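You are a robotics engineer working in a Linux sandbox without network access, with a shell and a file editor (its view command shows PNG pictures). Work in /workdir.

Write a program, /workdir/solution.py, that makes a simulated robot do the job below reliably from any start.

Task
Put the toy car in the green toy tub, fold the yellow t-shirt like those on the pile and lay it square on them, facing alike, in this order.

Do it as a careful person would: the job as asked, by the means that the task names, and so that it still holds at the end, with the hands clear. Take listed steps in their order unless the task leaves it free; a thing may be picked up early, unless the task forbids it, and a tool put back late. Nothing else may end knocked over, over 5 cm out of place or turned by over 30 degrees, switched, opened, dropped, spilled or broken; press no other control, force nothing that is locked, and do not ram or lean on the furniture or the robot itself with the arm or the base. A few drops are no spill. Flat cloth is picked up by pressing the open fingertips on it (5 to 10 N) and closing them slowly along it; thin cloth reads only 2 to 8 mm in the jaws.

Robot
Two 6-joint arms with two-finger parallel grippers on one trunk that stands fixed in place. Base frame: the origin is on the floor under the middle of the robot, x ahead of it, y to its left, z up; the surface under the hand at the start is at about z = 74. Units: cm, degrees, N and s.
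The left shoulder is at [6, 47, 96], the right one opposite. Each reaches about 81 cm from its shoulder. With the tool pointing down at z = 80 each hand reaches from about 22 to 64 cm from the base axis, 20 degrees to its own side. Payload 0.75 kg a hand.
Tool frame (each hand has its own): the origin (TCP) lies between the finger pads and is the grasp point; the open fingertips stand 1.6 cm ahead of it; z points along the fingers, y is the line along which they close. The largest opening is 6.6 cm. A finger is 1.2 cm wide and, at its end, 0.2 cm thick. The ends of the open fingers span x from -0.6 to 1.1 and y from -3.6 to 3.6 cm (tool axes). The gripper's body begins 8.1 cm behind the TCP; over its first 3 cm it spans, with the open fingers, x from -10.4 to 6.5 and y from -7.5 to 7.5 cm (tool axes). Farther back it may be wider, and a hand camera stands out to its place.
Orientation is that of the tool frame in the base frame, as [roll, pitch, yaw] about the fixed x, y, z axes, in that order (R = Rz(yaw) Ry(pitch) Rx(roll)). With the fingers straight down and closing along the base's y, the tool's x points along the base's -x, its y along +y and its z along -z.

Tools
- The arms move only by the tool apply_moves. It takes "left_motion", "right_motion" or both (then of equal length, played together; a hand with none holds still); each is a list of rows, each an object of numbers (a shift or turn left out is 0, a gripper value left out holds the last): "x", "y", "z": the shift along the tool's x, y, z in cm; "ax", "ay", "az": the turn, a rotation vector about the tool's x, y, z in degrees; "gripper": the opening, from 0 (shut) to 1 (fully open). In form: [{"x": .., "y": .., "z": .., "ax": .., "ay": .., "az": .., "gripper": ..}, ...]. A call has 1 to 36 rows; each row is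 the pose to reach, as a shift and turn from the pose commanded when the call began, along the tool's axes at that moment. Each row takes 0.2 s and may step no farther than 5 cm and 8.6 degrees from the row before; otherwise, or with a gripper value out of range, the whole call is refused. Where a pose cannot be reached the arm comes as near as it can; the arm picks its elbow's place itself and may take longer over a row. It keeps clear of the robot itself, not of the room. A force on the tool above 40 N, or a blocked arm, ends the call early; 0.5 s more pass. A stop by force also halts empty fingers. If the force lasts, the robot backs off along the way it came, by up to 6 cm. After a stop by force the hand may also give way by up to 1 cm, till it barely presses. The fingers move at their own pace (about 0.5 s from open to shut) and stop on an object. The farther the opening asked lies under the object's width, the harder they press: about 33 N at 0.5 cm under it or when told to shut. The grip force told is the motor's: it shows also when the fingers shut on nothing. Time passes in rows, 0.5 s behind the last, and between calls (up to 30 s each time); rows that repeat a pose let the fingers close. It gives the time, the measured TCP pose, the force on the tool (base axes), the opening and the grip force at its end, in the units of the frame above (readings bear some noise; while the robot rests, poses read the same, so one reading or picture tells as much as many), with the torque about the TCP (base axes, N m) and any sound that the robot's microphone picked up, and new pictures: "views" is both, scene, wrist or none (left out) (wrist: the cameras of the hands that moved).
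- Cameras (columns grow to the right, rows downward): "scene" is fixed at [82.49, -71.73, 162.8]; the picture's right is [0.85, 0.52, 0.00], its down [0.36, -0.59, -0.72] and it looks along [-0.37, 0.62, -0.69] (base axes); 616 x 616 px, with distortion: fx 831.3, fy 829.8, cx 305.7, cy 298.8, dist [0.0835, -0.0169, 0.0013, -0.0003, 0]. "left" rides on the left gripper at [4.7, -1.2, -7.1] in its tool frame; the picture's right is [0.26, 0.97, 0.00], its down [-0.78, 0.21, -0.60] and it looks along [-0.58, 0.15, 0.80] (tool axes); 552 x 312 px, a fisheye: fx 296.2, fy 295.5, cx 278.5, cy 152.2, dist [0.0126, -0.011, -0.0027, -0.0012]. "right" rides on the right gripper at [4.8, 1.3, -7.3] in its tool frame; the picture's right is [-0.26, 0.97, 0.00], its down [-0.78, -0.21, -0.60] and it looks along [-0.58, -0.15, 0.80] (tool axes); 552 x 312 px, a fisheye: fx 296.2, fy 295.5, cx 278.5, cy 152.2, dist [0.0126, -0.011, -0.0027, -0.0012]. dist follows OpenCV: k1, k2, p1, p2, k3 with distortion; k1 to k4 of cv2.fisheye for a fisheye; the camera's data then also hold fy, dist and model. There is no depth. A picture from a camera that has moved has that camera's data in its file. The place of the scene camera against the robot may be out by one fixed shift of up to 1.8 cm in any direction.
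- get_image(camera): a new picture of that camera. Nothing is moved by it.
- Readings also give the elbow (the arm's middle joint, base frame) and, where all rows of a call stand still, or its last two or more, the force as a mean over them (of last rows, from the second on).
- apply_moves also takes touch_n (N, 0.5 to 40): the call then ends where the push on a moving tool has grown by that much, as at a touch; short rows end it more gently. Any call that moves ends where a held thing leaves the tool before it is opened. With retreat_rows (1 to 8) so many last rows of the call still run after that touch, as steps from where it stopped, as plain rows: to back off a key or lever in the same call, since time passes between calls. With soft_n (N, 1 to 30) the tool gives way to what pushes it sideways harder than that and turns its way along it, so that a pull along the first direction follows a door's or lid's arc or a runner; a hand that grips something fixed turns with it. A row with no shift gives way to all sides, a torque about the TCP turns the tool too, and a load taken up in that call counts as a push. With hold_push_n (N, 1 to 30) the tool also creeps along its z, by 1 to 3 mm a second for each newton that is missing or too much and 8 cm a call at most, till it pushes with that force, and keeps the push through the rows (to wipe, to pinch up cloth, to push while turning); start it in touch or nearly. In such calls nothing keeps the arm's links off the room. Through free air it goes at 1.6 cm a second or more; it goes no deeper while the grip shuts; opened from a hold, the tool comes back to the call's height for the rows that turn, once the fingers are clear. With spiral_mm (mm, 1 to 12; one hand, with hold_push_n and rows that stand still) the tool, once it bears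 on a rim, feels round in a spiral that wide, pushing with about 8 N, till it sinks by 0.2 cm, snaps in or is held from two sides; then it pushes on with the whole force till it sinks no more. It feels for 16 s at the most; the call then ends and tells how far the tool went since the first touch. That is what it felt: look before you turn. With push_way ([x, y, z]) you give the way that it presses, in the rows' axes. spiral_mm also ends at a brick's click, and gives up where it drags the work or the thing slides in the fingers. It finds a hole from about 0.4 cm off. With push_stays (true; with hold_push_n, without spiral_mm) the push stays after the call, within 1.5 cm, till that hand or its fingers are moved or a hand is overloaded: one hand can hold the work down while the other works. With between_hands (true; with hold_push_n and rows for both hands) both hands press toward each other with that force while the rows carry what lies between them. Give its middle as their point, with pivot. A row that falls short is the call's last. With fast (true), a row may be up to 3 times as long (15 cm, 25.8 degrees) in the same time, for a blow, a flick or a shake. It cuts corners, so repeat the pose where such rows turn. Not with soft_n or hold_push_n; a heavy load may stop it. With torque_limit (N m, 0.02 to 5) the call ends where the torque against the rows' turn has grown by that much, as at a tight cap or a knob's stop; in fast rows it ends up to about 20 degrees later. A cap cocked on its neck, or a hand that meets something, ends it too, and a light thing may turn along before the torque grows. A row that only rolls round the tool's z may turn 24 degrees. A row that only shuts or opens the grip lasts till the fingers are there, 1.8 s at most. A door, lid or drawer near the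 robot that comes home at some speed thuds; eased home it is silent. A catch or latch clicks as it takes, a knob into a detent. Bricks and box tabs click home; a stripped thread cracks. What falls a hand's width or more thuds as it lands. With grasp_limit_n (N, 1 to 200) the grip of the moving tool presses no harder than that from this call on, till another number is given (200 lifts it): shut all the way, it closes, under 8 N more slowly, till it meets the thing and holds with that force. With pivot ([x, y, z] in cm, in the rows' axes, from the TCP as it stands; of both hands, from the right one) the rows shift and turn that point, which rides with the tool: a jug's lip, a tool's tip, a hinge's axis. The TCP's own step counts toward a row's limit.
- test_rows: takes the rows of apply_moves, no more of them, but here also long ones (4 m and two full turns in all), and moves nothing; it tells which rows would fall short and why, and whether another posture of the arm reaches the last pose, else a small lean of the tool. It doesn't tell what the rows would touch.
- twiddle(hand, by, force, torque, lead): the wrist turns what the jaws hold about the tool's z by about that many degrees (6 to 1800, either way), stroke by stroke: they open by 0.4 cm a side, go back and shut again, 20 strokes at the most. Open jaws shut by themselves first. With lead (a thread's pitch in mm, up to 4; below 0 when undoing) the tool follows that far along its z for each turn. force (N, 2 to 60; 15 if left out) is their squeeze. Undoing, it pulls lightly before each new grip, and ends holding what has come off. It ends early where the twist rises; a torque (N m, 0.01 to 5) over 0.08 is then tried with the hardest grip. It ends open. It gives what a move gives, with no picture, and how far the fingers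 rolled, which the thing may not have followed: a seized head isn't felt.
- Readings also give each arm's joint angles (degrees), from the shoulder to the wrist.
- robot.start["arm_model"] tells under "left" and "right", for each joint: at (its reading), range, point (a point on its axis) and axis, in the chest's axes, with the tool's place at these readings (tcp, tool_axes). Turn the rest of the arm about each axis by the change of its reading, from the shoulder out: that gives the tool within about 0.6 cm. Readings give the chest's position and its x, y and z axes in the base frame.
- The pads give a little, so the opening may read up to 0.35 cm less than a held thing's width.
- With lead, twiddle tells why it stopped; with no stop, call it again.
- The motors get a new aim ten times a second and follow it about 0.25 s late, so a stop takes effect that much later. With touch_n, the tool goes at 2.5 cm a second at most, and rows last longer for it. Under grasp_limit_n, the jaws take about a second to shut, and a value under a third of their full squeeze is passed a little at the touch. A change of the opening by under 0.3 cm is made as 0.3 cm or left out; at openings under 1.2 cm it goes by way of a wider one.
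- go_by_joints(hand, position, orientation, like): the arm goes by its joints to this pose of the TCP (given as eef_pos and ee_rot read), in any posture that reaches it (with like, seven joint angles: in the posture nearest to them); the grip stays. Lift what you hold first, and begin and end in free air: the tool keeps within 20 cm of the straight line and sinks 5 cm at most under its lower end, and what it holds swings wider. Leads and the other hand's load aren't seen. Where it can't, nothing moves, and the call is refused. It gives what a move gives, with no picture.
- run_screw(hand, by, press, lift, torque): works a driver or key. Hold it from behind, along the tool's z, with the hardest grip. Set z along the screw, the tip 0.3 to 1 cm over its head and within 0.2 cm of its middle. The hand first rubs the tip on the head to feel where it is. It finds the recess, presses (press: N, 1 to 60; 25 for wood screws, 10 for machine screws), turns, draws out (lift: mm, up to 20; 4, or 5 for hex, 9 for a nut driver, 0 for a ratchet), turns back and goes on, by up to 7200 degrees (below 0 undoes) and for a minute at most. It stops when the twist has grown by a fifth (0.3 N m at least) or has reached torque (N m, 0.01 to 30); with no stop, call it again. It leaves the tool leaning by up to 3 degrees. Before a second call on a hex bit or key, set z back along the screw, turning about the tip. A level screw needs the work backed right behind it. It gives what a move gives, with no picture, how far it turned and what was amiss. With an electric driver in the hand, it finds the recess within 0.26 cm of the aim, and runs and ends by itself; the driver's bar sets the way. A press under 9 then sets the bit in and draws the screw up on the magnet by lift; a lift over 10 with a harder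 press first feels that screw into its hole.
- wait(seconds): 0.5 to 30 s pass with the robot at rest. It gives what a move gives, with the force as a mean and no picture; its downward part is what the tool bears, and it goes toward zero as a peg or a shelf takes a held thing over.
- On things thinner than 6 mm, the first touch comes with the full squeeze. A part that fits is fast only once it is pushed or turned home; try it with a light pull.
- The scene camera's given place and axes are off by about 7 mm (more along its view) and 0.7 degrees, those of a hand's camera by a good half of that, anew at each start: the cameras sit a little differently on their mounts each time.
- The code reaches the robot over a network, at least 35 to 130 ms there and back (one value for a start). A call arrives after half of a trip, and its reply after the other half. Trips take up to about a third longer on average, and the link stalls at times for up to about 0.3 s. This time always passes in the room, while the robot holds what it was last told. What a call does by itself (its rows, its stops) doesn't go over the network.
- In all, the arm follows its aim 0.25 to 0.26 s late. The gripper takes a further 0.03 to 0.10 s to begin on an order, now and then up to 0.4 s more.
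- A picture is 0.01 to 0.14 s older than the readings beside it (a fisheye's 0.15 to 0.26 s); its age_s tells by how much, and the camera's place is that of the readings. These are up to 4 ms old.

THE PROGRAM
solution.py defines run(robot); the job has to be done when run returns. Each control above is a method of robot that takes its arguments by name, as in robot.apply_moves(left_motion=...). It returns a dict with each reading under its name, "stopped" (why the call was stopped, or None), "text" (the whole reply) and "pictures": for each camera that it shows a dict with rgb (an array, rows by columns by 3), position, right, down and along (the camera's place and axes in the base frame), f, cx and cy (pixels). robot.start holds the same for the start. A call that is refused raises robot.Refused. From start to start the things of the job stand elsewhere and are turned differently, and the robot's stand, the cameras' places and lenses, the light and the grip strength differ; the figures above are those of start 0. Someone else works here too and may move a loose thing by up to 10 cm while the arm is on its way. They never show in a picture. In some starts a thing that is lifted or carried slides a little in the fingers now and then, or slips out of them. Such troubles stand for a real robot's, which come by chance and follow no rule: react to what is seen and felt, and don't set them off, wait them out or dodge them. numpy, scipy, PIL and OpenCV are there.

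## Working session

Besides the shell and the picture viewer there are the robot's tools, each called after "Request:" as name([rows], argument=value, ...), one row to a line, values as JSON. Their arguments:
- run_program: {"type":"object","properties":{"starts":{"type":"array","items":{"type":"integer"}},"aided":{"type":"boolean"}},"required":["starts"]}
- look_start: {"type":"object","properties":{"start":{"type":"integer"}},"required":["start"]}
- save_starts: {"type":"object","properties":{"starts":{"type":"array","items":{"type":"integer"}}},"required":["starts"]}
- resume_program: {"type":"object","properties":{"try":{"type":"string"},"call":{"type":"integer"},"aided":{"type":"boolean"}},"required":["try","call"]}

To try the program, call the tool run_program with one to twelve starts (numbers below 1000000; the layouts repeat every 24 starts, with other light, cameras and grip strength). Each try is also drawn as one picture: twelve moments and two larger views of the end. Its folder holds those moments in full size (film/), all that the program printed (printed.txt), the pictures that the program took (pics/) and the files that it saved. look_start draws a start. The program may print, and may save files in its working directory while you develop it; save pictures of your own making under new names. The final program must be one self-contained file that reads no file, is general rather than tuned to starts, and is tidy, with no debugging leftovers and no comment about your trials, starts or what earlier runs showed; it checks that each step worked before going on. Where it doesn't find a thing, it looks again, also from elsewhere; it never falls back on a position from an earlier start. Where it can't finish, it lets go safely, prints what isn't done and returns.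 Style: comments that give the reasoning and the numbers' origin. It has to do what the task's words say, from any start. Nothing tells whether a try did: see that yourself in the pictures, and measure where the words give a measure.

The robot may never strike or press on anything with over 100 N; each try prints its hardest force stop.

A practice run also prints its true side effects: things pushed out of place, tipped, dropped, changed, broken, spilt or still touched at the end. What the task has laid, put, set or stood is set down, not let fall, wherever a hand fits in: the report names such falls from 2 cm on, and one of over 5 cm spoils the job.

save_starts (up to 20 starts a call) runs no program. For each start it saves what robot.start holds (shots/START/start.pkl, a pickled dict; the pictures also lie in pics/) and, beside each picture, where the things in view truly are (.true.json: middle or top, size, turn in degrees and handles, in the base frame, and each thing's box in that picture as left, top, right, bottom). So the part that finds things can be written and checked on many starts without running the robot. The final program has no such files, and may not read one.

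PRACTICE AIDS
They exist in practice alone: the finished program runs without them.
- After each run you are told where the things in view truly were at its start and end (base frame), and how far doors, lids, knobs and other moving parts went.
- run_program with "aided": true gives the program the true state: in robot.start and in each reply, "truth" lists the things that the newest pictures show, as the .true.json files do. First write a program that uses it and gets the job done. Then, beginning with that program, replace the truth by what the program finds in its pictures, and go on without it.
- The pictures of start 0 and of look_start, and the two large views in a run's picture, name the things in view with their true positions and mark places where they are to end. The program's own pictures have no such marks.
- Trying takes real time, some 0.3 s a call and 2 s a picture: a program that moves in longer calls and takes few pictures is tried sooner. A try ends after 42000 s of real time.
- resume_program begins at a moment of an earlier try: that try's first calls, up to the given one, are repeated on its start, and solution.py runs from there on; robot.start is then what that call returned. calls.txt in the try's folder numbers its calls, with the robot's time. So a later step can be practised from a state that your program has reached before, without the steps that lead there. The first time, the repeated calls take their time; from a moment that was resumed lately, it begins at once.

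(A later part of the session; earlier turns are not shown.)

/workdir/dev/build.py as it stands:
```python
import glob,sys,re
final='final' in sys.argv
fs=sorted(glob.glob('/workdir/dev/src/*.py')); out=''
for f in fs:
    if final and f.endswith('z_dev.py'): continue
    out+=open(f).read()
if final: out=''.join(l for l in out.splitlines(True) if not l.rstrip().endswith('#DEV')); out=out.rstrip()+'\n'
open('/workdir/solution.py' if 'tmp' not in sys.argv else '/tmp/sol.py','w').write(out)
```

```bash
cd /workdir && cat dev/src/c_vision.py dev/src/d_car.py dev/src/f_run.py dev/src/z_dev.py
```

```text
# ---------------------------------------------------------------- seeing

class View:
    """A picture with its camera, placed by what its owner's `fault` is at the time of use."""

    def __init__(self, picture, owner, gain):
        self.owner, self.gain = owner, gain
        self.rgb = picture["rgb"]  #DEV
        self.told = (np.array(picture["position"], float),
                     np.array([picture[name] for name in ("right", "down", "along")], float))
        self.focal = picture["f"]
        self.matrix = np.array([[picture["f"], 0, picture["cx"]], [0, picture["fy"], picture["cy"]], [0, 0, 1.0]])
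        self.dist = np.array(picture["dist"], float)
        self.fisheye = picture["model"] == "fisheye"
        self.sort_colours(picture["rgb"])

    def sort_colours(self, rgb):
        """Sort the pixels by colour ratios, which shadows leave alone. In logarithms,
        green / blue is about 0.4 on wood and 1.0 on the shirt, red / green 0.25 on both,
        0.9 on red paint, -0.4 on the tub and -0.25 on the blue shirt."""
        red, green, blue = (cv2.GaussianBlur(rgb.astype(np.float32), (0, 0), 0.8) + 3).transpose(2, 0, 1)
        redness, yellowness = np.log(red / green), np.log(green / blue)
        bright = np.maximum(np.maximum(red, green), blue)
        warm = (redness > 0.03) & (redness < 0.5) & (bright > 50)
        values, limit = yellowness[warm & (yellowness > 0.2)], 0.68
        for _ in range(5):      # the colour cast differs, so put the limit midway between the two
            low, high = values[values < limit], values[values > limit]
            if min(len(low), len(high)) > 500:
                limit = np.clip((np.median(low) + np.median(high)) / 2, 0.56, 0.8)
        masks = {"yellow": warm & (yellowness > limit),
                 "red": (redness > 0.62) & (yellowness < 0.75) & (bright > 45),
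                 "green": (redness < -0.1) & (yellowness > 0.55) & (bright > 35),
                 "blue": (redness < -0.03) & (yellowness < -0.1) & (bright > 45)}
        self.masks = {name: cv2.morphologyEx(mask.astype(np.uint8), cv2.MORPH_OPEN, np.ones((3, 3)))
                      for name, mask in masks.items()}
        # The robot is dark grey. Where it shows, the picture tells nothing about the table.
        grey = (bright < 0.55 * np.percentile(bright, 75)) & (np.abs(redness) + np.abs(yellowness) < 0.75)
        dark = (grey | (bright < 35)) & ~(masks["blue"] & (yellowness < -0.2))
        self.hidden = cv2.morphologyEx(dark.astype(np.uint8), cv2.MORPH_OPEN, np.ones((5, 5)))
        self.hidden = cv2.dilate(self.hidden, np.ones((9, 9)))
        self.hidden[:3] = self.hidden[-3:] = self.hidden[:, :3] = self.hidden[:, -3:] = 1

    def camera(self):
        error = self.gain @ self.owner.fault
        return self.told[0] + error[:3], self.told[1] @ turned(error[3:]).T

    def rays(self, pixels):
        """Unit rays in the camera's axes."""
        pixels = np.asarray(pixels, float).reshape(-1, 1, 2)
        undistort = cv2.fisheye.undistortPoints if self.fisheye else cv2.undistortPoints
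        rays = np.c_[undistort(pixels, self.matrix, self.dist)[:, 0], np.ones(len(pixels))]
        return rays / np.linalg.norm(rays, axis=1)[:, None]

    def ground(self, rays, height):
        """Where the rays meet the level plane at `height`, and how far off that is."""
        position, axes = self.camera()
        rays = rays @ axes
        ranges = (height - position[2]) / np.minimum(rays[:, 2], -0.05)
        return position[:2] + rays[:, :2] * ranges[:, None], ranges

    def pixels(self, points):
        """Where points of the room show in the picture; far outside it if they don't."""
        position, axes = self.camera()
        local = (points.reshape(-1, 3) - position) @ axes.T
        outside = local[:, 2] < (0.4 if self.fisheye else 0.8) * np.linalg.norm(local, axis=1)
        local[outside] = UP
        project = cv2.fisheye.projectPoints if self.fisheye else cv2.projectPoints
        pixels = project(local[:, None], np.zeros(3), np.zeros(3), self.matrix, self.dist)[0][:, 0]
        pixels[outside] = -1000
        return pixels.reshape(*points.shape[:-1], 2).astype(np.float32)

    def border(self, colour):
        """Rays through the outer border of the colour's patches, and through pixels just outside it."""
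        mask = self.masks[colour]
        contours = [c[:, 0] for c in cv2.findContours(mask, cv2.RETR_EXTERNAL, cv2.CHAIN_APPROX_NONE)[0]
                    if cv2.contourArea(c) > 200]
        inner, outer = [np.zeros((0, 2))], [np.zeros((0, 2))]
        for contour in contours:
            along = np.roll(contour, -3, 0) - np.roll(contour, 3, 0) + 1e-3
            along /= np.linalg.norm(along, axis=1)[:, None]
            seen = self.hidden[contour[:, 1], contour[:, 0]] == 0
            # The border runs half a pixel outside the patch's last pixels.
            pixels = (contour + 0.5 * along[:, ::-1] * [-1, 1])[seen]
            inner.append(pixels)
            outer.append(pixels + along[seen])
        inner, outer = np.vstack(inner), np.vstack(outer)
        return (self.rays(inner), self.rays(outer)) if len(inner) else (np.zeros((0, 3)),) * 2

    def on_plane(self, border, height):
        """A border's points on the plane at `height`, their outward normals and their ranges."""
        points, ranges = self.ground(border[0], height)
        along = self.ground(border[1], height)[0] - points
        return points, along[:, ::-1] * [1, -1] / (np.linalg.norm(along, axis=1)[:, None] + 1e-9), ranges


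def seen_edge(views, colour, height):
    """The colour's border in all the views, as points on a level plane and outward normals."""
    parts = [view.on_plane(view.border(colour), height) for view in views]
    return np.vstack([part[0] for part in parts]), np.vstack([part[1] for part in parts])


class Plan:
    """The views' votes on a level grid: above 0 where the colour shows, below 0 where another does."""

    def __init__(self, views, colour, height, frame, half_size, cell):
        self.frame, self.cell = frame, cell
        self.half = np.round(np.array(half_size) / cell).astype(int)
        a, b = np.meshgrid(*(np.arange(-n, n + 1) * cell for n in self.half))
        points = np.dstack([frame.origin + np.dstack([a, b]) @ frame.axes, np.full(a.shape, height)])
        self.votes = np.zeros(a.shape, np.float32)
        for view in views:
            vote = np.where(view.masks[colour], 1, np.where(view.hidden, 0, -1)).astype(np.float32)
            self.votes += cv2.remap(vote, view.pixels(points), None, cv2.INTER_NEAREST)

    def place(self, column, row, turn):
        return self.frame.moved(*(np.array([column, row]) - self.half) * self.cell, turn)

    def patches(self, gap):
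        """(frame at the middle, along the long side; length; width; area) of each patch, with
        gaps up to `gap` wide closed."""
        kernel = cv2.getStructuringElement(cv2.MORPH_ELLIPSE, (int(gap / self.cell) | 1,) * 2)
        mask = cv2.morphologyEx((self.votes > 0).astype(np.uint8), cv2.MORPH_CLOSE, kernel)
        found = []
        for contour in cv2.findContours(mask, cv2.RETR_EXTERNAL, cv2.CHAIN_APPROX_NONE)[0]:
            middle, (length, width), turn = cv2.minAreaRect(contour)
            if width > length:
                length, width, turn = width, length, turn + 90
            found.append((self.place(*middle, turn), (length + 1) * self.cell, (width + 1) * self.cell,
                          cv2.contourArea(contour) * self.cell ** 2))
        return found

    def best_match(self, outline):
        """The frame in which the outline covers most of the colour and least of anything else."""
        middle = outline.mean(0)
        radius = int(np.linalg.norm(outline - middle, axis=1).max() / self.cell) + 2
        votes = np.where(self.votes > 0, 2.0, np.sign(self.votes)).astype(np.float32)
        best = -np.inf, None
        for turn in range(0, 360, 4):
            corners = (outline - middle) @ Frame([0, 0], turn).axes / self.cell + radius
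            shape = cv2.fillPoly(np.zeros((2 * radius + 1,) * 2, np.float32), [np.round(corners).astype(np.int32)], 1)
            _, score, _, place = cv2.minMaxLoc(cv2.filter2D(votes, -1, shape, borderType=cv2.BORDER_CONSTANT))
            if score > best[0]:
                best = score, self.place(*place, turn).moved(*-middle)
        return best[1]


def whole_table(views, colour, height, cell):
    """A plan of all that either hand can reach."""
    return Plan(views, colour, height, Frame([48, 0], 0), (40, 100), cell)


def calibrate(views, outline, frame, height):
    """Find the faults of the views' owners, and the frame of a flat yellow thing of known outline.

    Returns that frame and each view's remaining misfit in pixels.
    """
    owners = list(dict.fromkeys(view.owner for view in views))
    spread = np.concatenate([owner.spread for owner in owners])
    cuts = np.cumsum([len(owner.spread) for owner in owners])[:-1]
    borders = [(view, view.border("yellow")) for view in views]
    borders = [(view, [rays[::len(rays) // 70 + 1] for rays in border])
               for view, border in borders if len(border[0]) > 60]

    def misfits(guess):
        for owner, fault in zip(owners, np.split(guess[3:] * spread, cuts)):
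            owner.fault = fault
        place, found = frame.moved(*guess[:3]), []
        for view, border in borders:
            points, normals, ranges = view.on_plane(border, height)
            distance, _, offset = nearest_pieces(outline, place.local(points), normals @ place.axes.T)
            found.append(np.sign(offset) * distance * view.focal / ranges)
        return found

    def residuals(guess, scale):
        pixels = np.concatenate(misfits(guess))
        softened = np.sign(pixels) * scale * np.sqrt(np.log1p((pixels / scale) ** 2))
        return np.append(softened / 3, guess[3:])   # neighbouring points share their error: 3 px each

    if not borders:
        return frame, [np.inf]
    guess = np.zeros(3 + len(spread))
    for scale in (15, 5, 1.5):      # 4 degrees at the wrist are 20 px; strays are weighed down by steps
        guess = least_squares(residuals, guess, args=(scale,), max_nfev=12, ftol=1e-3).x
    return frame.moved(*guess[:3]), [float(np.median(np.abs(misfit))) for misfit in misfits(guess)]


# ---------------------------------------------------------------- the things

class Kind:
    """A thing that is found by its colour: the height at which its silhouette is widest, and
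    the silhouette's size from above."""

    def __init__(self, name, colour, height, length, width):
        self.name, self.colour, self.height, self.length, self.width = name, colour, height, length, width

    def spot(self, views, arm, slack):
        """The frame of the patch in the arm's range whose size is right within `slack`, or None."""
        best = slack, None
        for frame, length, width, area in whole_table(views, self.colour, self.height, 0.2).patches(1.2):
            misfit = abs(length - self.length) + abs(width - self.width)
            if (misfit < best[0] and area > 0.4 * length * width
                    and np.linalg.norm(frame.origin - arm.shoulder[:2]) < 85):
                best = misfit, frame
        return best[1]

    def locate(self, arm, views, distance):
        """Find the thing roughly in the views or by searching, then measure it from above."""
        size = self.length + self.width
        guess = self.spot(views, arm, 0.55 * size)      # a slanted or partial view distorts it
        for target in ([guess.origin] if guess else []) + search_places(arm):
            for _ in range(3):
                outward = azimuth(np.append(target, 0) - arm.shoulder)
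                view = arm.look(np.append(target, self.height), outward, distance)
                frame = self.spot([view], arm, 0.7 * size)
                if frame is None:
                    break
                centred, target = np.linalg.norm(frame.origin - target) < 3, frame.origin
                if centred and self.spot([view], arm, 0.22 * size):
                    return frame, view
        raise Unfinished("the %s was not found" % self.name)


def search_places(arm):
    """Spots that together show all of the table that the arm reaches."""
    side = np.sign(arm.shoulder[1])
    return [np.array([x, side * y]) for y in (15, 35, 55, 75, -5) for x in (35, 55)]


# Sizes as measured on the things. Of the car only the red body counts, without the wheels.
CAR = Kind("toy car", "red", TABLE + 2.7, 8.8, 2.9)
TUB = Kind("green tub", "green", TABLE + 4.3, 15.0, 10.0)
PILE = Kind("pile of shirts", "blue", TABLE + 3.7, 22.9, 18.9)


# ---------------------------------------------------------------- the car

class CarJob:
    """Puts the car in the tub."""

    HOLD = 1.3      # fingertips over the car's foot: the pads then lie on its sides, between the wheels
    FLOOR = 0.4     # thickness of the tub's floor

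    def __init__(self, arm, scene):
        self.arm, self.scene = arm, scene

    def run(self):
        """Look, and act on what is seen, until the car is seen in the tub."""
        for _ in range(7):
            before = self.scene.picture()
            tub, view = TUB.locate(self.arm, [before], 30)
            dev_top('tub', view, tub, (-12, 12, -12, 12), TUB.height, .1); log('TUB', tub.origin, tub.yaw); dev_truth('green toy tub')  #DEV
            if self.holds_car(tub, view):
                return
            car, seen = CAR.locate(self.arm, [view, before], 22)
            dev_top('car', seen, car, (-12, 12, -12, 12), CAR.height, .1); log('CAR', car.origin, car.yaw); dev_truth('toy car')  #DEV
            pick, place = self.plan(car, tub)
            if self.pick_up(car, pick):
                self.deliver(pick, place, before)
        raise Unfinished("the car could not be put in the tub")

    def holds_car(self, tub, view):
        """Whether the car lies in the tub: to lie on its floor, it can be off its middle by
        3 cm along it and 2.5 cm across."""
        car = CAR.spot([view], self.arm, 5.0)
        return car is not None and bool(np.all(np.abs(tub.local(car.origin)) < [3.2, 2.8]))

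    def plan(self, car, tub):
        """Poses for taking the car and for setting it down along the tub.

        A lean along the car, kept in both, adds reach and leaves the car level. Any other tilt
        tips the car in the jaws, so it counts five times as much.
        """
        def best(tip, yaws, lean):
            options = [(self.arm.tilted(tip, tool(yaw, lean), 58.5), cost) for yaw, cost in yaws]
            return min(((5 * tilt + cost, pose) for (tilt, pose), cost in options), key=lambda o: o[0])

        car_yaws = [(car.yaw + flip, 0) for flip in (0, 180)]
        tub_yaws = [(tub.yaw + flip + skew, abs(skew)) for flip in (0, 180) for skew in (0, -12, 12)]
        plans = []
        for lean in range(-32, 33, 8):
            pick = best(car.at(0, 0, TABLE + self.HOLD), car_yaws, lean)
            place = best(tub.at(0, 0, TABLE + self.HOLD + self.FLOOR), tub_yaws, lean)
            plans.append((pick[0] + place[0] + abs(lean), pick[1], place[1]))
        cost, pick, place = min(plans, key=lambda plan: plan[0])
        log('PLAN cost', cost)  #DEV
        if cost > 200:
            raise Unfinished("the car or the tub is out of the left hand's reach")
        return pick, place

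    def hover(self, pose, height):
        """Stop over the pose; returns the pose, corrected for what the hand is off sideways."""
        above = self.arm.raised(pose, pose[0][2] + height)
        self.arm.travel(above)
        return pose[0] + self.arm.shortfall(above[0]) * [0.7, 0.7, 0], pose[1]

    def descend(self, pose):
        """Go down gently. Returns whether the hand got there, or as near as a car allows that
        has slid in the jaws; on the tub's rim it would stop 4 cm short."""
        left = np.inf
        for _ in range(3):          # friction can feign a touch; a true one recurs at its height
            before, free = left, self.arm.move(pose, step=0.5, touch_n=12)
            left = self.arm.pose()[0][2] - pose[0][2]
            if free or left < 0.5 or before - left < 0.3:
                break
        if free and left > 0.3:     # friction holds the hand back on its way down
            self.arm.move((self.arm.goal()[0] - min(left, 1.5) * UP, pose[1]), step=0.3)
        return left < 2.5

    def withdraw(self):
        self.arm.move(self.arm.raised(self.arm.goal(), TABLE + 11), step=2.5)

    def pick_up(self, car, pose):
        """Returns whether the car hangs in the jaws."""
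        pose = self.hover(pose, 6.0)
        # Someone may have moved the car meanwhile: it has to show between the fingers.
        votes = Plan([self.arm.picture()], "red", CAR.height, car, (3.5, 1.0), 0.2).votes
        log('car share', float((votes > 0).mean()), float((votes < 0).mean()))  #DEV
        if (votes < 0).sum() > 0.6 * (votes > 0).sum():
            return False
        if self.descend(pose):
            self.arm.stay(4, opening=0, grasp_limit_n=30)
        self.withdraw()
        return self.arm.grip == 0 and self.arm.opening() > 1.5

    def deliver(self, pick, place, before):
        """Set the car down in the tub, or where it stood if the tub is no longer there."""
        pose = self.hover(place, 7.0)
        if self.arm.opening() < 1.5:        # it has slipped out; the next look finds it
            return
        was = cv2.dilate(before.masks["green"] | before.hidden, np.ones((9, 9)))
        now = self.scene.picture().masks["green"]
        log('tub share outside', float((now & ~was & 1).sum() / max(1, now.sum())))  #DEV
        if (now > was).sum() > 0.05 * now.sum() or not self.descend(pose):
            self.withdraw()
            self.descend(self.hover(pick, 7.0))
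        self.arm.stay(3, opening=self.arm.opening() + 1.4)      # no wider: the tub's walls are near
        self.withdraw()


# ---------------------------------------------------------------- the job

SURVEY_VIEWS = []


def survey(robot, left, right, scene):
    """Find the flat shirt, and use its known outline to calibrate both arms and the cameras."""
    views = [owner.view(robot.start) for owner in (scene, left, right)]
    shirt = whole_table(views, "yellow", CLOTH, 1.0).best_match(SHIRT)
    # Each joint's offset shows only if the views differ in that joint's angle.
    for a, b, turn, distance, slant in ((20, 0, 0, 48, 15), (28, 10, 35, 36, 30), (12, -10, 80, 36, 5), (30, -16, -35, 32, 5)):
        views.append(right.look(shirt.at(a, b), shirt.yaw + turn, distance, slant))
    right.park()
    for a, b, turn, distance, slant in ((14, 10, -75, 38, 25), (28, 18, -25, 34, 10)):
        views.append(left.look(shirt.at(a, b), shirt.yaw + turn, distance, slant))
    shirt, misfits = calibrate(views, SHIRT, shirt, CLOTH)
    log('CALIB', np.round(misfits, 1), right.fault.round(1), shirt.origin, shirt.yaw); dev_truth('yellow t-shirt', shirt)  #DEV
    SURVEY_VIEWS[:] = views
    return shirt


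def run(robot):
    dev_start(robot)  #DEV
    left, right, scene = Arm(robot, "left"), Arm(robot, "right"), SceneCamera(robot)
    CAMS.append(scene)  #DEV
    try:
        shirt = survey(robot, left, right, scene)
        CarJob(left, scene).run()
        left.park()
        ShirtJob(right, scene, shirt).run()
        right.park()
    except Unfinished as trouble:
        print("Not done:", trouble)
        log('NOT DONE', trouble)  #DEV

# ---------------------------------------------------------------- dev only
import pickle, sys
_F = open('log.txt', 'w'); TRUTH = {}; LOG = []; NOW = [0.]
def log(*a): print(*[np.round(x, 2) if isinstance(x, (float, np.floating, np.ndarray)) else x for x in a], file=_F, flush=True)
def take(r):
    for t in r.get('truth') or []: TRUTH[t['name']] = t
def dev_call(arm, pose, options):
    r = arm.reply; h = arm.side; take(r); NOW[0] = r['time']; LOG.append(0)
    f = sys._getframe(1); names = []
    while f and len(names) < 2:
        if f.f_code.co_name not in ('send', 'move', '<genexpr>', 'stay', 'travel'): names.append(f.f_code.co_name)
        f = f.f_back
    log(len(LOG), '<'.join(names), h[0], r['time'], np.round(pose[0], 1), 'err', np.round(arm.reading()[0] - pose[0], 1), 'F', r[h + '_force'], 'op', r[h + '_opening'], r[h + '_grasp_force'],
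        (r['stopped'] or '')[:80], 'REACH' if 'out of reach' in r['text'] else '')
def dev_picture(arm, r): take(r); LOG.append(0)
def dev_top(name, view, frame, box=(-6, 50, -28, 28), z=74.5, res=.16, marks=()):
    A, B = np.meshgrid(np.arange(box[1], box[0], -res), np.arange(box[3], box[2], -res), indexing='ij')
    P = np.dstack([frame.origin + np.dstack([A, B]) @ frame.axes, np.full(A.shape, z)])
    im = np.ascontiguousarray(cv2.remap(view.rgb, view.pixels(P), None, cv2.INTER_CUBIC)[..., ::-1])
    for a, b in marks: cv2.circle(im, (int((box[3] - b) / res), int((box[1] - a) / res)), 1, (255, 0, 255), -1)
    cv2.imwrite('top_%03d_%s.png' % (len(LOG), name), im)
def dev_truth(name, frame=None):
    t = TRUTH.get(name)
    if t: log('  TRUTH', name, {k: v for k, v in t.items() if k not in ('name', 'box', 'size', 'foot_top_z')})
    if t and frame is not None and 'neck' in t: log('  TRUTH local', 'neck', frame.local(t['neck']), 'own', frame.local(t.get('own_corners', t['corners'])).round(1).tolist())
def dev_side(name, v, point, radius):
    pos, ax = v.camera(); f = unit(point - pos); rt = unit(np.cross(f, UP)); dn = np.cross(f, rt); u, w = np.meshgrid(*[np.linspace(-radius, radius, 300)] * 2)
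    cv2.imwrite('top_%03d_%s.png' % (len(LOG), name), cv2.remap(v.rgb, v.pixels(point + u[..., None] * rt + w[..., None] * dn), None, cv2.INTER_CUBIC)[..., ::-1])
CAMS = []
def dev_snap(name, point, radius):
    for c in CAMS: dev_side(name, c.picture(), point, radius)
MARKS = np.vstack([np.linspace(p, q, 4) for p, q in zip(FOLDED, FOLDED[1:])])
P = {}
def dev_start(robot):
    take(robot.start); g = np.random.default_rng(int(robot.start['pictures']['scene']['rgb'].sum()) % 100003 + SEED)
    U = lambda a, b: round(float(g.uniform(a, b)), 2); C = lambda *v: v[int(g.integers(len(v)))]
    Q = dev_params(U, C); P.update(Q); log('PARAMS', Q)
SEED = 0
def dev_params(U, C):
    Q = dict(ha=U(1, 2.3), ht=C(0, 5), hd=U(3.2, 4.4), hp=C(52, 99, 99), hb=C(0, -.8), hh=C(4, 6.5, 9), hr=C(0, 60), D=C(23, 26),
             ga=U(9.8, 11.3), gb=U(.8, 1.8), gt=C(8, 11), be=1., z1=10, z2=11.5, z3=C(10, 11), ze=C(7.5, 9.5), back=C(0, 2))
    for s in (-1, 1): Q.update({('ca', s): C(3., 4.5), ('cb', s): U(4.2, 5.4), ('cr', s): C(45, 60), ('sr', s): C(45, 60), ('sw', s): C(3.5, 4.5), ('sa', s): C(.8, .8, .62),
                                ('da', s): U(-.8, .2), ('bf', s): U(9, 9.4) - .5 * (s > 0), ('hk', s): U(.43, .5)})
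    return Q
```

```bash
cd /workdir && python3 dev/build.py && python3 -c "import ast;ast.parse(open('solution.py').read())"; cp -r dev/src dev/src_037
```

```text
(no output)
```

Request:
run_program(starts=[3,6,7,8,12,15,16,18,19,20,21,23], aided=true)

```text
start 3: the program ran to its end; ended at 80 s after 40 calls; force stops 0; side effects: none; picture: runs/037_start3/film.png
truly, at the start (base frame, cm): toy car middle [22.9, -3.1, 76.2], turned -28.0 degrees; toy tub top [43.2, 8.4, 74.4], turned -88.0 degrees; yellow t-shirt middle [48.1, -23.9, 74.2], its own corners (two of the hem, then the upper outer ends) [[27.2, -43.3, 74.2], [23.1, -10.2, 74.2], [56.4, 2.5, 74.3], [62.6, -47.6, 74.3]], the middle of its top edge [68.2, -21.5, 74.2], 100% lying open; green toy tub middle [43.2, 8.4, 76.2], turned -88.0 degrees; folded blue t-shirt middle [44.7, -66.3, 77.1], turned -72.0 degrees; folded red t-shirt middle [45.7, -65.2, 75.0], turned -75.0 degrees
truly, at the end (base frame, cm): toy car middle [22.2, -3.8, 76.1], turned -29.0 degrees; toy tub top [43.2, 8.4, 74.4], turned -88.0 degrees; yellow t-shirt middle [48.1, -23.9, 74.2], its own corners (two of the hem, then the upper outer ends) [[27.2, -43.3, 74.2], [23.1, -10.2, 74.2], [56.4, 2.5, 74.3], [62.6, -47.6, 74.3]], the middle of its top edge [68.2, -21.5, 74.2], 100% lying open; green toy tub middle [43.2, 8.4, 76.2], turned -88.0 degrees; folded blue t-shirt middle [44.7, -66.3, 77.1], turned -72.0 degrees; folded red t-shirt middle [45.7, -65.2, 75.0], turned -75.0 degrees
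Not done: the left hand can't look at [22. -3. 77.]

start 6: the program ran to its end; ended at 297 s after 140 calls; force stops 0; side effects: none; picture: runs/037_start6/film.png
truly, at the start (base frame, cm): toy car middle [37.2, 13.2, 76.2], turned 60.0 degrees; toy tub top [49.0, -1.8, 74.4], turned -93.0 degrees; yellow t-shirt middle [58.8, -28.1, 74.2], its own corners (two of the hem, then the upper outer ends) [[37.8, -47.4, 74.2], [33.8, -14.4, 74.2], [67.2, -1.7, 74.3], [73.2, -51.8, 74.3]], the middle of its top edge [78.9, -25.7, 74.2], 100% lying open; green toy tub middle [49.0, -1.8, 76.2], turned -93.0 degrees
truly, at the end (base frame, cm): toy car middle [49.0, -1.7, 76.6], turned 89.0 degrees; toy tub top [48.9, -1.8, 74.4], turned -92.0 degrees; yellow t-shirt middle [50.5, -72.0, 79.9], its own corners (two of the hem, then the upper outer ends) [[53.5, -68.1, 79.7], [54.1, -74.8, 78.3], [54.3, -64.9, 78.6], [57.6, -72.2, 80.4]], the middle of its top edge [59.5, -68.5, 78.3], 25% lying open

start 7: the program ran to its end; ended at 274 s after 142 calls; force stops 0; side effects: none; picture: runs/037_start7/film.png
truly, at the start (base frame, cm): toy car middle [36.6, 20.1, 76.2], turned 141.0 degrees; toy tub top [49.7, 20.3, 74.4], turned -97.0 degrees; yellow t-shirt middle [58.1, -18.9, 74.2], its own corners (two of the hem, then the upper outer ends) [[37.2, -38.3, 74.2], [33.1, -5.2, 74.2], [66.4, 7.5, 74.3], [72.6, -42.6, 74.3]], the middle of its top edge [78.2, -16.5, 74.2], 100% lying open; green toy tub middle [49.7, 20.3, 76.2], turned -97.0 degrees
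truly, at the end (base frame, cm): toy car middle [49.7, 19.4, 76.6], turned -94.0 degrees; toy tub top [49.7, 20.3, 74.4], turned -97.0 degrees; yellow t-shirt middle [56.7, -56.0, 79.8], its own corners (two of the hem, then the upper outer ends) [[68.0, -55.0, 78.5], [56.5, -62.7, 80.6], [60.7, -53.7, 79.4], [62.1, -57.6, 79.9]], the middle of its top edge [67.5, -53.9, 80.0], 26% lying open; green toy tub middle [49.7, 20.3, 76.2], turned -97.0 degrees; folded blue t-shirt middle [58.2, -56.0, 77.1], turned -85.0 degrees; folded red t-shirt middle [59.5, -55.3, 75.0], turned -88.0 degrees

start 8: the program ran to its end; ended at 283 s after 137 calls; force stops 0; side effects: none; picture: runs/037_start8/film.png
truly, at the start (base frame, cm): toy car middle [29.4, 6.4, 76.2], turned -46.0 degrees; toy tub top [48.9, 13.0, 74.4], turned -103.0 degrees; yellow t-shirt middle [48.1, -23.9, 74.2], its own corners (two of the hem, then the upper outer ends) [[27.2, -43.3, 74.2], [23.1, -10.2, 74.2], [56.4, 2.5, 74.3], [62.6, -47.5, 74.3]], the middle of its top edge [68.2, -21.4, 74.2], 100% lying open; green toy tub middle [48.9, 13.0, 76.2], turned -103.0 degrees
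truly, at the end (base frame, cm): toy car middle [48.8, 13.0, 76.6], turned 77.0 degrees; toy tub top [48.9, 13.0, 74.4], turned -103.0 degrees; yellow t-shirt middle [35.2, -62.6, 79.7], its own corners (two of the hem, then the upper outer ends) [[42.7, -60.5, 78.6], [33.8, -68.9, 80.4], [40.0, -57.6, 80.0], [42.1, -63.7, 79.8]], the middle of its top edge [46.9, -60.4, 79.3], 27% lying open; folded blue t-shirt middle [37.3, -63.4, 77.1], turned -85.0 degrees; folded red t-shirt middle [38.1, -62.0, 75.0], turned -92.0 degrees; green toy tub middle [48.9, 13.0, 76.2], turned -103.0 degrees

start 12: the program ran to its end; ended at 321 s after 168 calls; force stops 0; side effects: none; picture: runs/037_start12/film.png
truly, at the start (base frame, cm): toy car middle [36.8, 17.9, 76.2], turned -102.0 degrees; toy tub top [49.9, 28.8, 74.4], turned -71.0 degrees; yellow t-shirt middle [48.1, -13.9, 74.2], its own corners (two of the hem, then the upper outer ends) [[27.2, -33.3, 74.2], [23.1, -0.2, 74.2], [56.4, 12.5, 74.3], [62.6, -37.6, 74.3]], the middle of its top edge [68.2, -11.5, 74.2], 100% lying open; green toy tub middle [49.9, 28.8, 76.2], turned -71.0 degrees; folded blue t-shirt middle [40.0, -51.6, 77.1], turned -111.0 degrees; folded red t-shirt middle [40.9, -51.2, 75.0], turned -114.0 degrees
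truly, at the end (base frame, cm): toy car middle [50.0, 28.7, 76.6], turned -71.0 degrees; toy tub top [49.9, 28.8, 74.4], turned -71.0 degrees; yellow t-shirt middle [39.2, -50.6, 79.8], its own corners (two of the hem, then the upper outer ends) [[44.4, -46.3, 79.9], [42.8, -52.3, 78.3], [44.4, -53.9, 79.6], [47.6, -48.8, 78.3]], the middle of its top edge [50.1, -54.1, 78.9], 26% lying open; folded blue t-shirt middle [40.0, -51.6, 77.1], turned -111.0 degrees; folded red t-shirt middle [40.9, -51.2, 75.0], turned -114.0 degrees; green toy tub middle [49.9, 28.8, 76.2], turned -71.0 degrees

start 15: the program ran to its end; ended at 290 s after 153 calls; force stops 0; side effects: none; picture: runs/037_start15/film.png
truly, at the start (base frame, cm): toy car middle [33.0, 16.2, 76.2], turned 123.0 degrees; toy tub top [46.3, 15.7, 74.4], turned -114.0 degrees; yellow t-shirt middle [53.1, -18.9, 74.2], its own corners (two of the hem, then the upper outer ends) [[32.2, -38.3, 74.2], [28.1, -5.2, 74.2], [61.4, 7.5, 74.3], [67.6, -42.6, 74.3]], the middle of its top edge [73.2, -16.5, 74.2], 100% lying open; green toy tub middle [46.3, 15.7, 76.2], turned -114.0 degrees
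truly, at the end (base frame, cm): toy car middle [46.5, 15.8, 76.6], turned 65.0 degrees; toy tub top [46.3, 15.7, 74.4], turned -114.0 degrees; yellow t-shirt middle [42.4, -60.2, 79.5], its own corners (two of the hem, then the upper outer ends) [[52.6, -57.0, 78.6], [41.7, -69.1, 80.7], [45.5, -53.5, 79.8], [48.7, -62.0, 79.8]], the middle of its top edge [54.0, -58.4, 78.3], 29% lying open; folded blue t-shirt middle [43.3, -59.8, 77.1], turned -87.0 degrees; folded red t-shirt middle [44.4, -59.2, 75.0], turned -89.0 degrees; green toy tub middle [46.3, 15.7, 76.2], turned -114.0 degrees

start 16: the program ran to its end; ended at 266 s after 140 calls; force stops 0; side effects: none; picture: runs/037_start16/film.png
truly, at the start (base frame, cm): toy car middle [36.5, 7.2, 76.2], turned 20.0 degrees; toy tub top [56.4, 10.5, 74.4], turned -89.0 degrees; yellow t-shirt middle [48.1, -28.9, 74.2], its own corners (two of the hem, then the upper outer ends) [[27.2, -48.3, 74.2], [23.1, -15.2, 74.2], [56.4, -2.5, 74.3], [62.6, -52.6, 74.3]], the middle of its top edge [68.2, -26.5, 74.2], 100% lying open; folded blue t-shirt middle [41.4, -64.3, 77.1], turned -95.0 degrees; folded red t-shirt middle [42.4, -64.5, 75.0], turned -98.0 degrees; green toy tub middle [56.4, 10.5, 76.2], turned -89.0 degrees
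truly, at the end (base frame, cm): toy car middle [55.9, 10.4, 76.6], turned 91.0 degrees; toy tub top [56.4, 10.5, 74.4], turned -89.0 degrees; yellow t-shirt middle [39.9, -64.5, 79.7], its own corners (two of the hem, then the upper outer ends) [[50.7, -62.5, 79.1], [48.7, -67.7, 78.3], [43.5, -59.8, 80.1], [45.3, -64.7, 80.3]], the middle of its top edge [50.4, -63.7, 79.3], 25% lying open; folded blue t-shirt middle [41.4, -64.3, 77.1], turned -95.0 degrees; folded red t-shirt middle [42.4, -64.5, 75.0], turned -98.0 degrees; green toy tub middle [56.4, 10.5, 76.2], turned -89.0 degrees

start 18: the program ran to its end; ended at 281 s after 136 calls; force stops 0; side effects: none; picture: runs/037_start18/film.png
truly, at the start (base frame, cm): toy car middle [37.7, 12.3, 76.2], turned -46.0 degrees; toy tub top [61.2, 23.3, 74.4], turned -62.0 degrees; yellow t-shirt middle [53.1, -18.9, 74.2], its own corners (two of the hem, then the upper outer ends) [[32.2, -38.3, 74.2], [28.1, -5.2, 74.2], [61.4, 7.5, 74.3], [67.6, -42.6, 74.3]], the middle of its top edge [73.2, -16.5, 74.2], 100% lying open; green toy tub middle [61.2, 23.3, 76.2], turned -62.0 degrees
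truly, at the end (base frame, cm): toy car middle [61.5, 22.5, 76.6], turned 116.0 degrees; toy tub top [61.2, 23.3, 74.4], turned -62.0 degrees; yellow t-shirt middle [41.1, -61.4, 79.8], its own corners (two of the hem, then the upper outer ends) [[49.5, -58.2, 79.6], [48.2, -61.5, 78.3], [45.5, -56.7, 79.6], [47.5, -61.1, 80.7]], the middle of its top edge [51.3, -58.3, 78.8], 26% lying open; folded blue t-shirt middle [42.4, -60.3, 77.1], turned -76.0 degrees; folded red t-shirt middle [43.4, -58.9, 75.0], turned -79.0 degrees; green toy tub middle [61.2, 23.3, 76.2], turned -62.0 degrees

start 19: the program ran to its end; ended at 279 s after 129 calls; force stops 0; side effects: none; picture: runs/037_start19/film.png
truly, at the start (base frame, cm): toy car middle [33.2, 13.9, 76.2], turned 155.0 degrees; toy tub top [56.4, 13.9, 74.4], turned -86.0 degrees; yellow t-shirt middle [54.5, -22.8, 74.2], its own corners (two of the hem, then the upper outer ends) [[33.4, -41.9, 74.2], [29.6, -8.9, 74.2], [63.1, 3.6, 74.3], [68.8, -46.6, 74.3]], the middle of its top edge [74.7, -20.5, 74.2], 100% lying open; green toy tub middle [56.4, 13.9, 76.2], turned -86.0 degrees
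truly, at the end (base frame, cm): toy car middle [56.1, 13.7, 76.6], turned 93.0 degrees; toy tub top [56.4, 13.9, 74.4], turned -86.0 degrees; yellow t-shirt middle [43.3, -66.6, 79.6], its own corners (two of the hem, then the upper outer ends) [[53.5, -66.3, 78.6], [50.7, -69.9, 78.3], [46.9, -63.0, 79.1], [50.5, -63.6, 79.3]], the middle of its top edge [53.9, -67.3, 78.5], 26% lying open; folded blue t-shirt middle [45.2, -66.8, 77.1], turned -104.0 degrees; folded red t-shirt middle [46.2, -66.8, 75.0], turned -106.0 degrees; green toy tub middle [56.4, 13.9, 76.2], turned -86.0 degrees

start 20: the program ran to its end; ended at 269 s after 137 calls; force stops 0; side effects: none; picture: runs/037_start20/film.png
truly, at the start (base frame, cm): toy car middle [41.7, 21.5, 76.2], turned -153.0 degrees; toy tub top [59.2, 24.4, 74.4], turned -94.0 degrees; yellow t-shirt middle [58.1, -18.9, 74.2], its own corners (two of the hem, then the upper outer ends) [[37.2, -38.3, 74.2], [33.1, -5.2, 74.2], [66.4, 7.5, 74.3], [72.6, -42.6, 74.3]], the middle of its top edge [78.2, -16.5, 74.2], 100% lying open; green toy tub middle [59.2, 24.4, 76.2], turned -94.0 degrees
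truly, at the end (base frame, cm): toy car middle [58.7, 25.1, 76.6], turned -96.0 degrees; toy tub top [59.2, 24.4, 74.4], turned -94.0 degrees; yellow t-shirt middle [47.2, -55.8, 79.6], its own corners (two of the hem, then the upper outer ends) [[56.5, -54.5, 78.8], [56.7, -58.3, 78.5], [50.7, -52.9, 79.4], [52.3, -55.4, 79.7]], the middle of its top edge [57.6, -54.3, 78.5], 27% lying open; folded blue t-shirt middle [48.8, -54.6, 77.1], turned -88.0 degrees; folded red t-shirt middle [49.8, -54.1, 75.0], turned -91.0 degrees; green toy tub middle [59.2, 24.4, 76.2], turned -94.0 degrees

start 21: the program ran to its end; ended at 300 s after 155 calls; force stops 0; side effects: none; picture: runs/037_start21/film.png
truly, at the start (base frame, cm): toy car middle [33.4, 9.0, 76.2], turned 15.0 degrees; toy tub top [48.9, 27.4, 74.4], turned -120.0 degrees; yellow t-shirt middle [48.1, -13.9, 74.2], its own corners (two of the hem, then the upper outer ends) [[27.2, -33.3, 74.2], [23.1, -0.2, 74.2], [56.4, 12.5, 74.3], [62.6, -37.6, 74.3]], the middle of its top edge [68.2, -11.5, 74.2], 100% lying open; green toy tub middle [48.9, 27.4, 76.2], turned -120.0 degrees
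truly, at the end (base frame, cm): toy car middle [49.2, 27.5, 76.6], turned 60.0 degrees; toy tub top [48.9, 27.4, 74.4], turned -120.0 degrees; yellow t-shirt middle [39.1, -54.6, 79.6], its own corners (two of the hem, then the upper outer ends) [[44.4, -45.3, 79.0], [42.2, -57.2, 78.3], [37.9, -47.5, 78.5], [46.3, -55.0, 80.9]], the middle of its top edge [48.2, -48.9, 78.5], 24% lying open; green toy tub middle [48.9, 27.4, 76.2], turned -120.0 degrees; folded red t-shirt middle [43.3, -54.0, 75.0], turned -74.0 degrees; folded blue t-shirt middle [43.7, -57.3, 77.1], turned -59.0 degrees

start 23: the program ran to its end; ended at 275 s after 137 calls; force stops 0; side effects: none; picture: runs/037_start23/film.png
truly, at the start (base frame, cm): toy car middle [34.0, 2.9, 76.2], turned 119.0 degrees; toy tub top [49.0, 14.5, 74.4], turned -65.0 degrees; yellow t-shirt middle [47.6, -24.0, 74.2], its own corners (two of the hem, then the upper outer ends) [[27.6, -44.3, 74.2], [22.0, -11.5, 74.2], [54.6, 2.8, 74.3], [63.2, -46.9, 74.3]], the middle of its top edge [67.6, -20.5, 74.2], 100% lying open; green toy tub middle [49.0, 14.5, 76.2], turned -65.0 degrees
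truly, at the end (base frame, cm): toy car middle [49.4, 14.3, 76.6], turned -65.0 degrees; toy tub top [49.0, 14.5, 74.4], turned -65.0 degrees; yellow t-shirt middle [40.4, -67.0, 79.6], its own corners (two of the hem, then the upper outer ends) [[51.6, -65.0, 79.4], [44.3, -71.2, 78.3], [45.1, -64.1, 79.2], [45.5, -69.8, 80.1]], the middle of its top edge [50.9, -69.1, 78.3], 25% lying open; green toy tub middle [49.0, 14.5, 76.2], turned -65.0 degrees; folded blue t-shirt middle [41.8, -69.1, 77.1], turned -109.0 degrees; folded red t-shirt middle [43.0, -67.8, 75.0], turned -113.0 degrees
```

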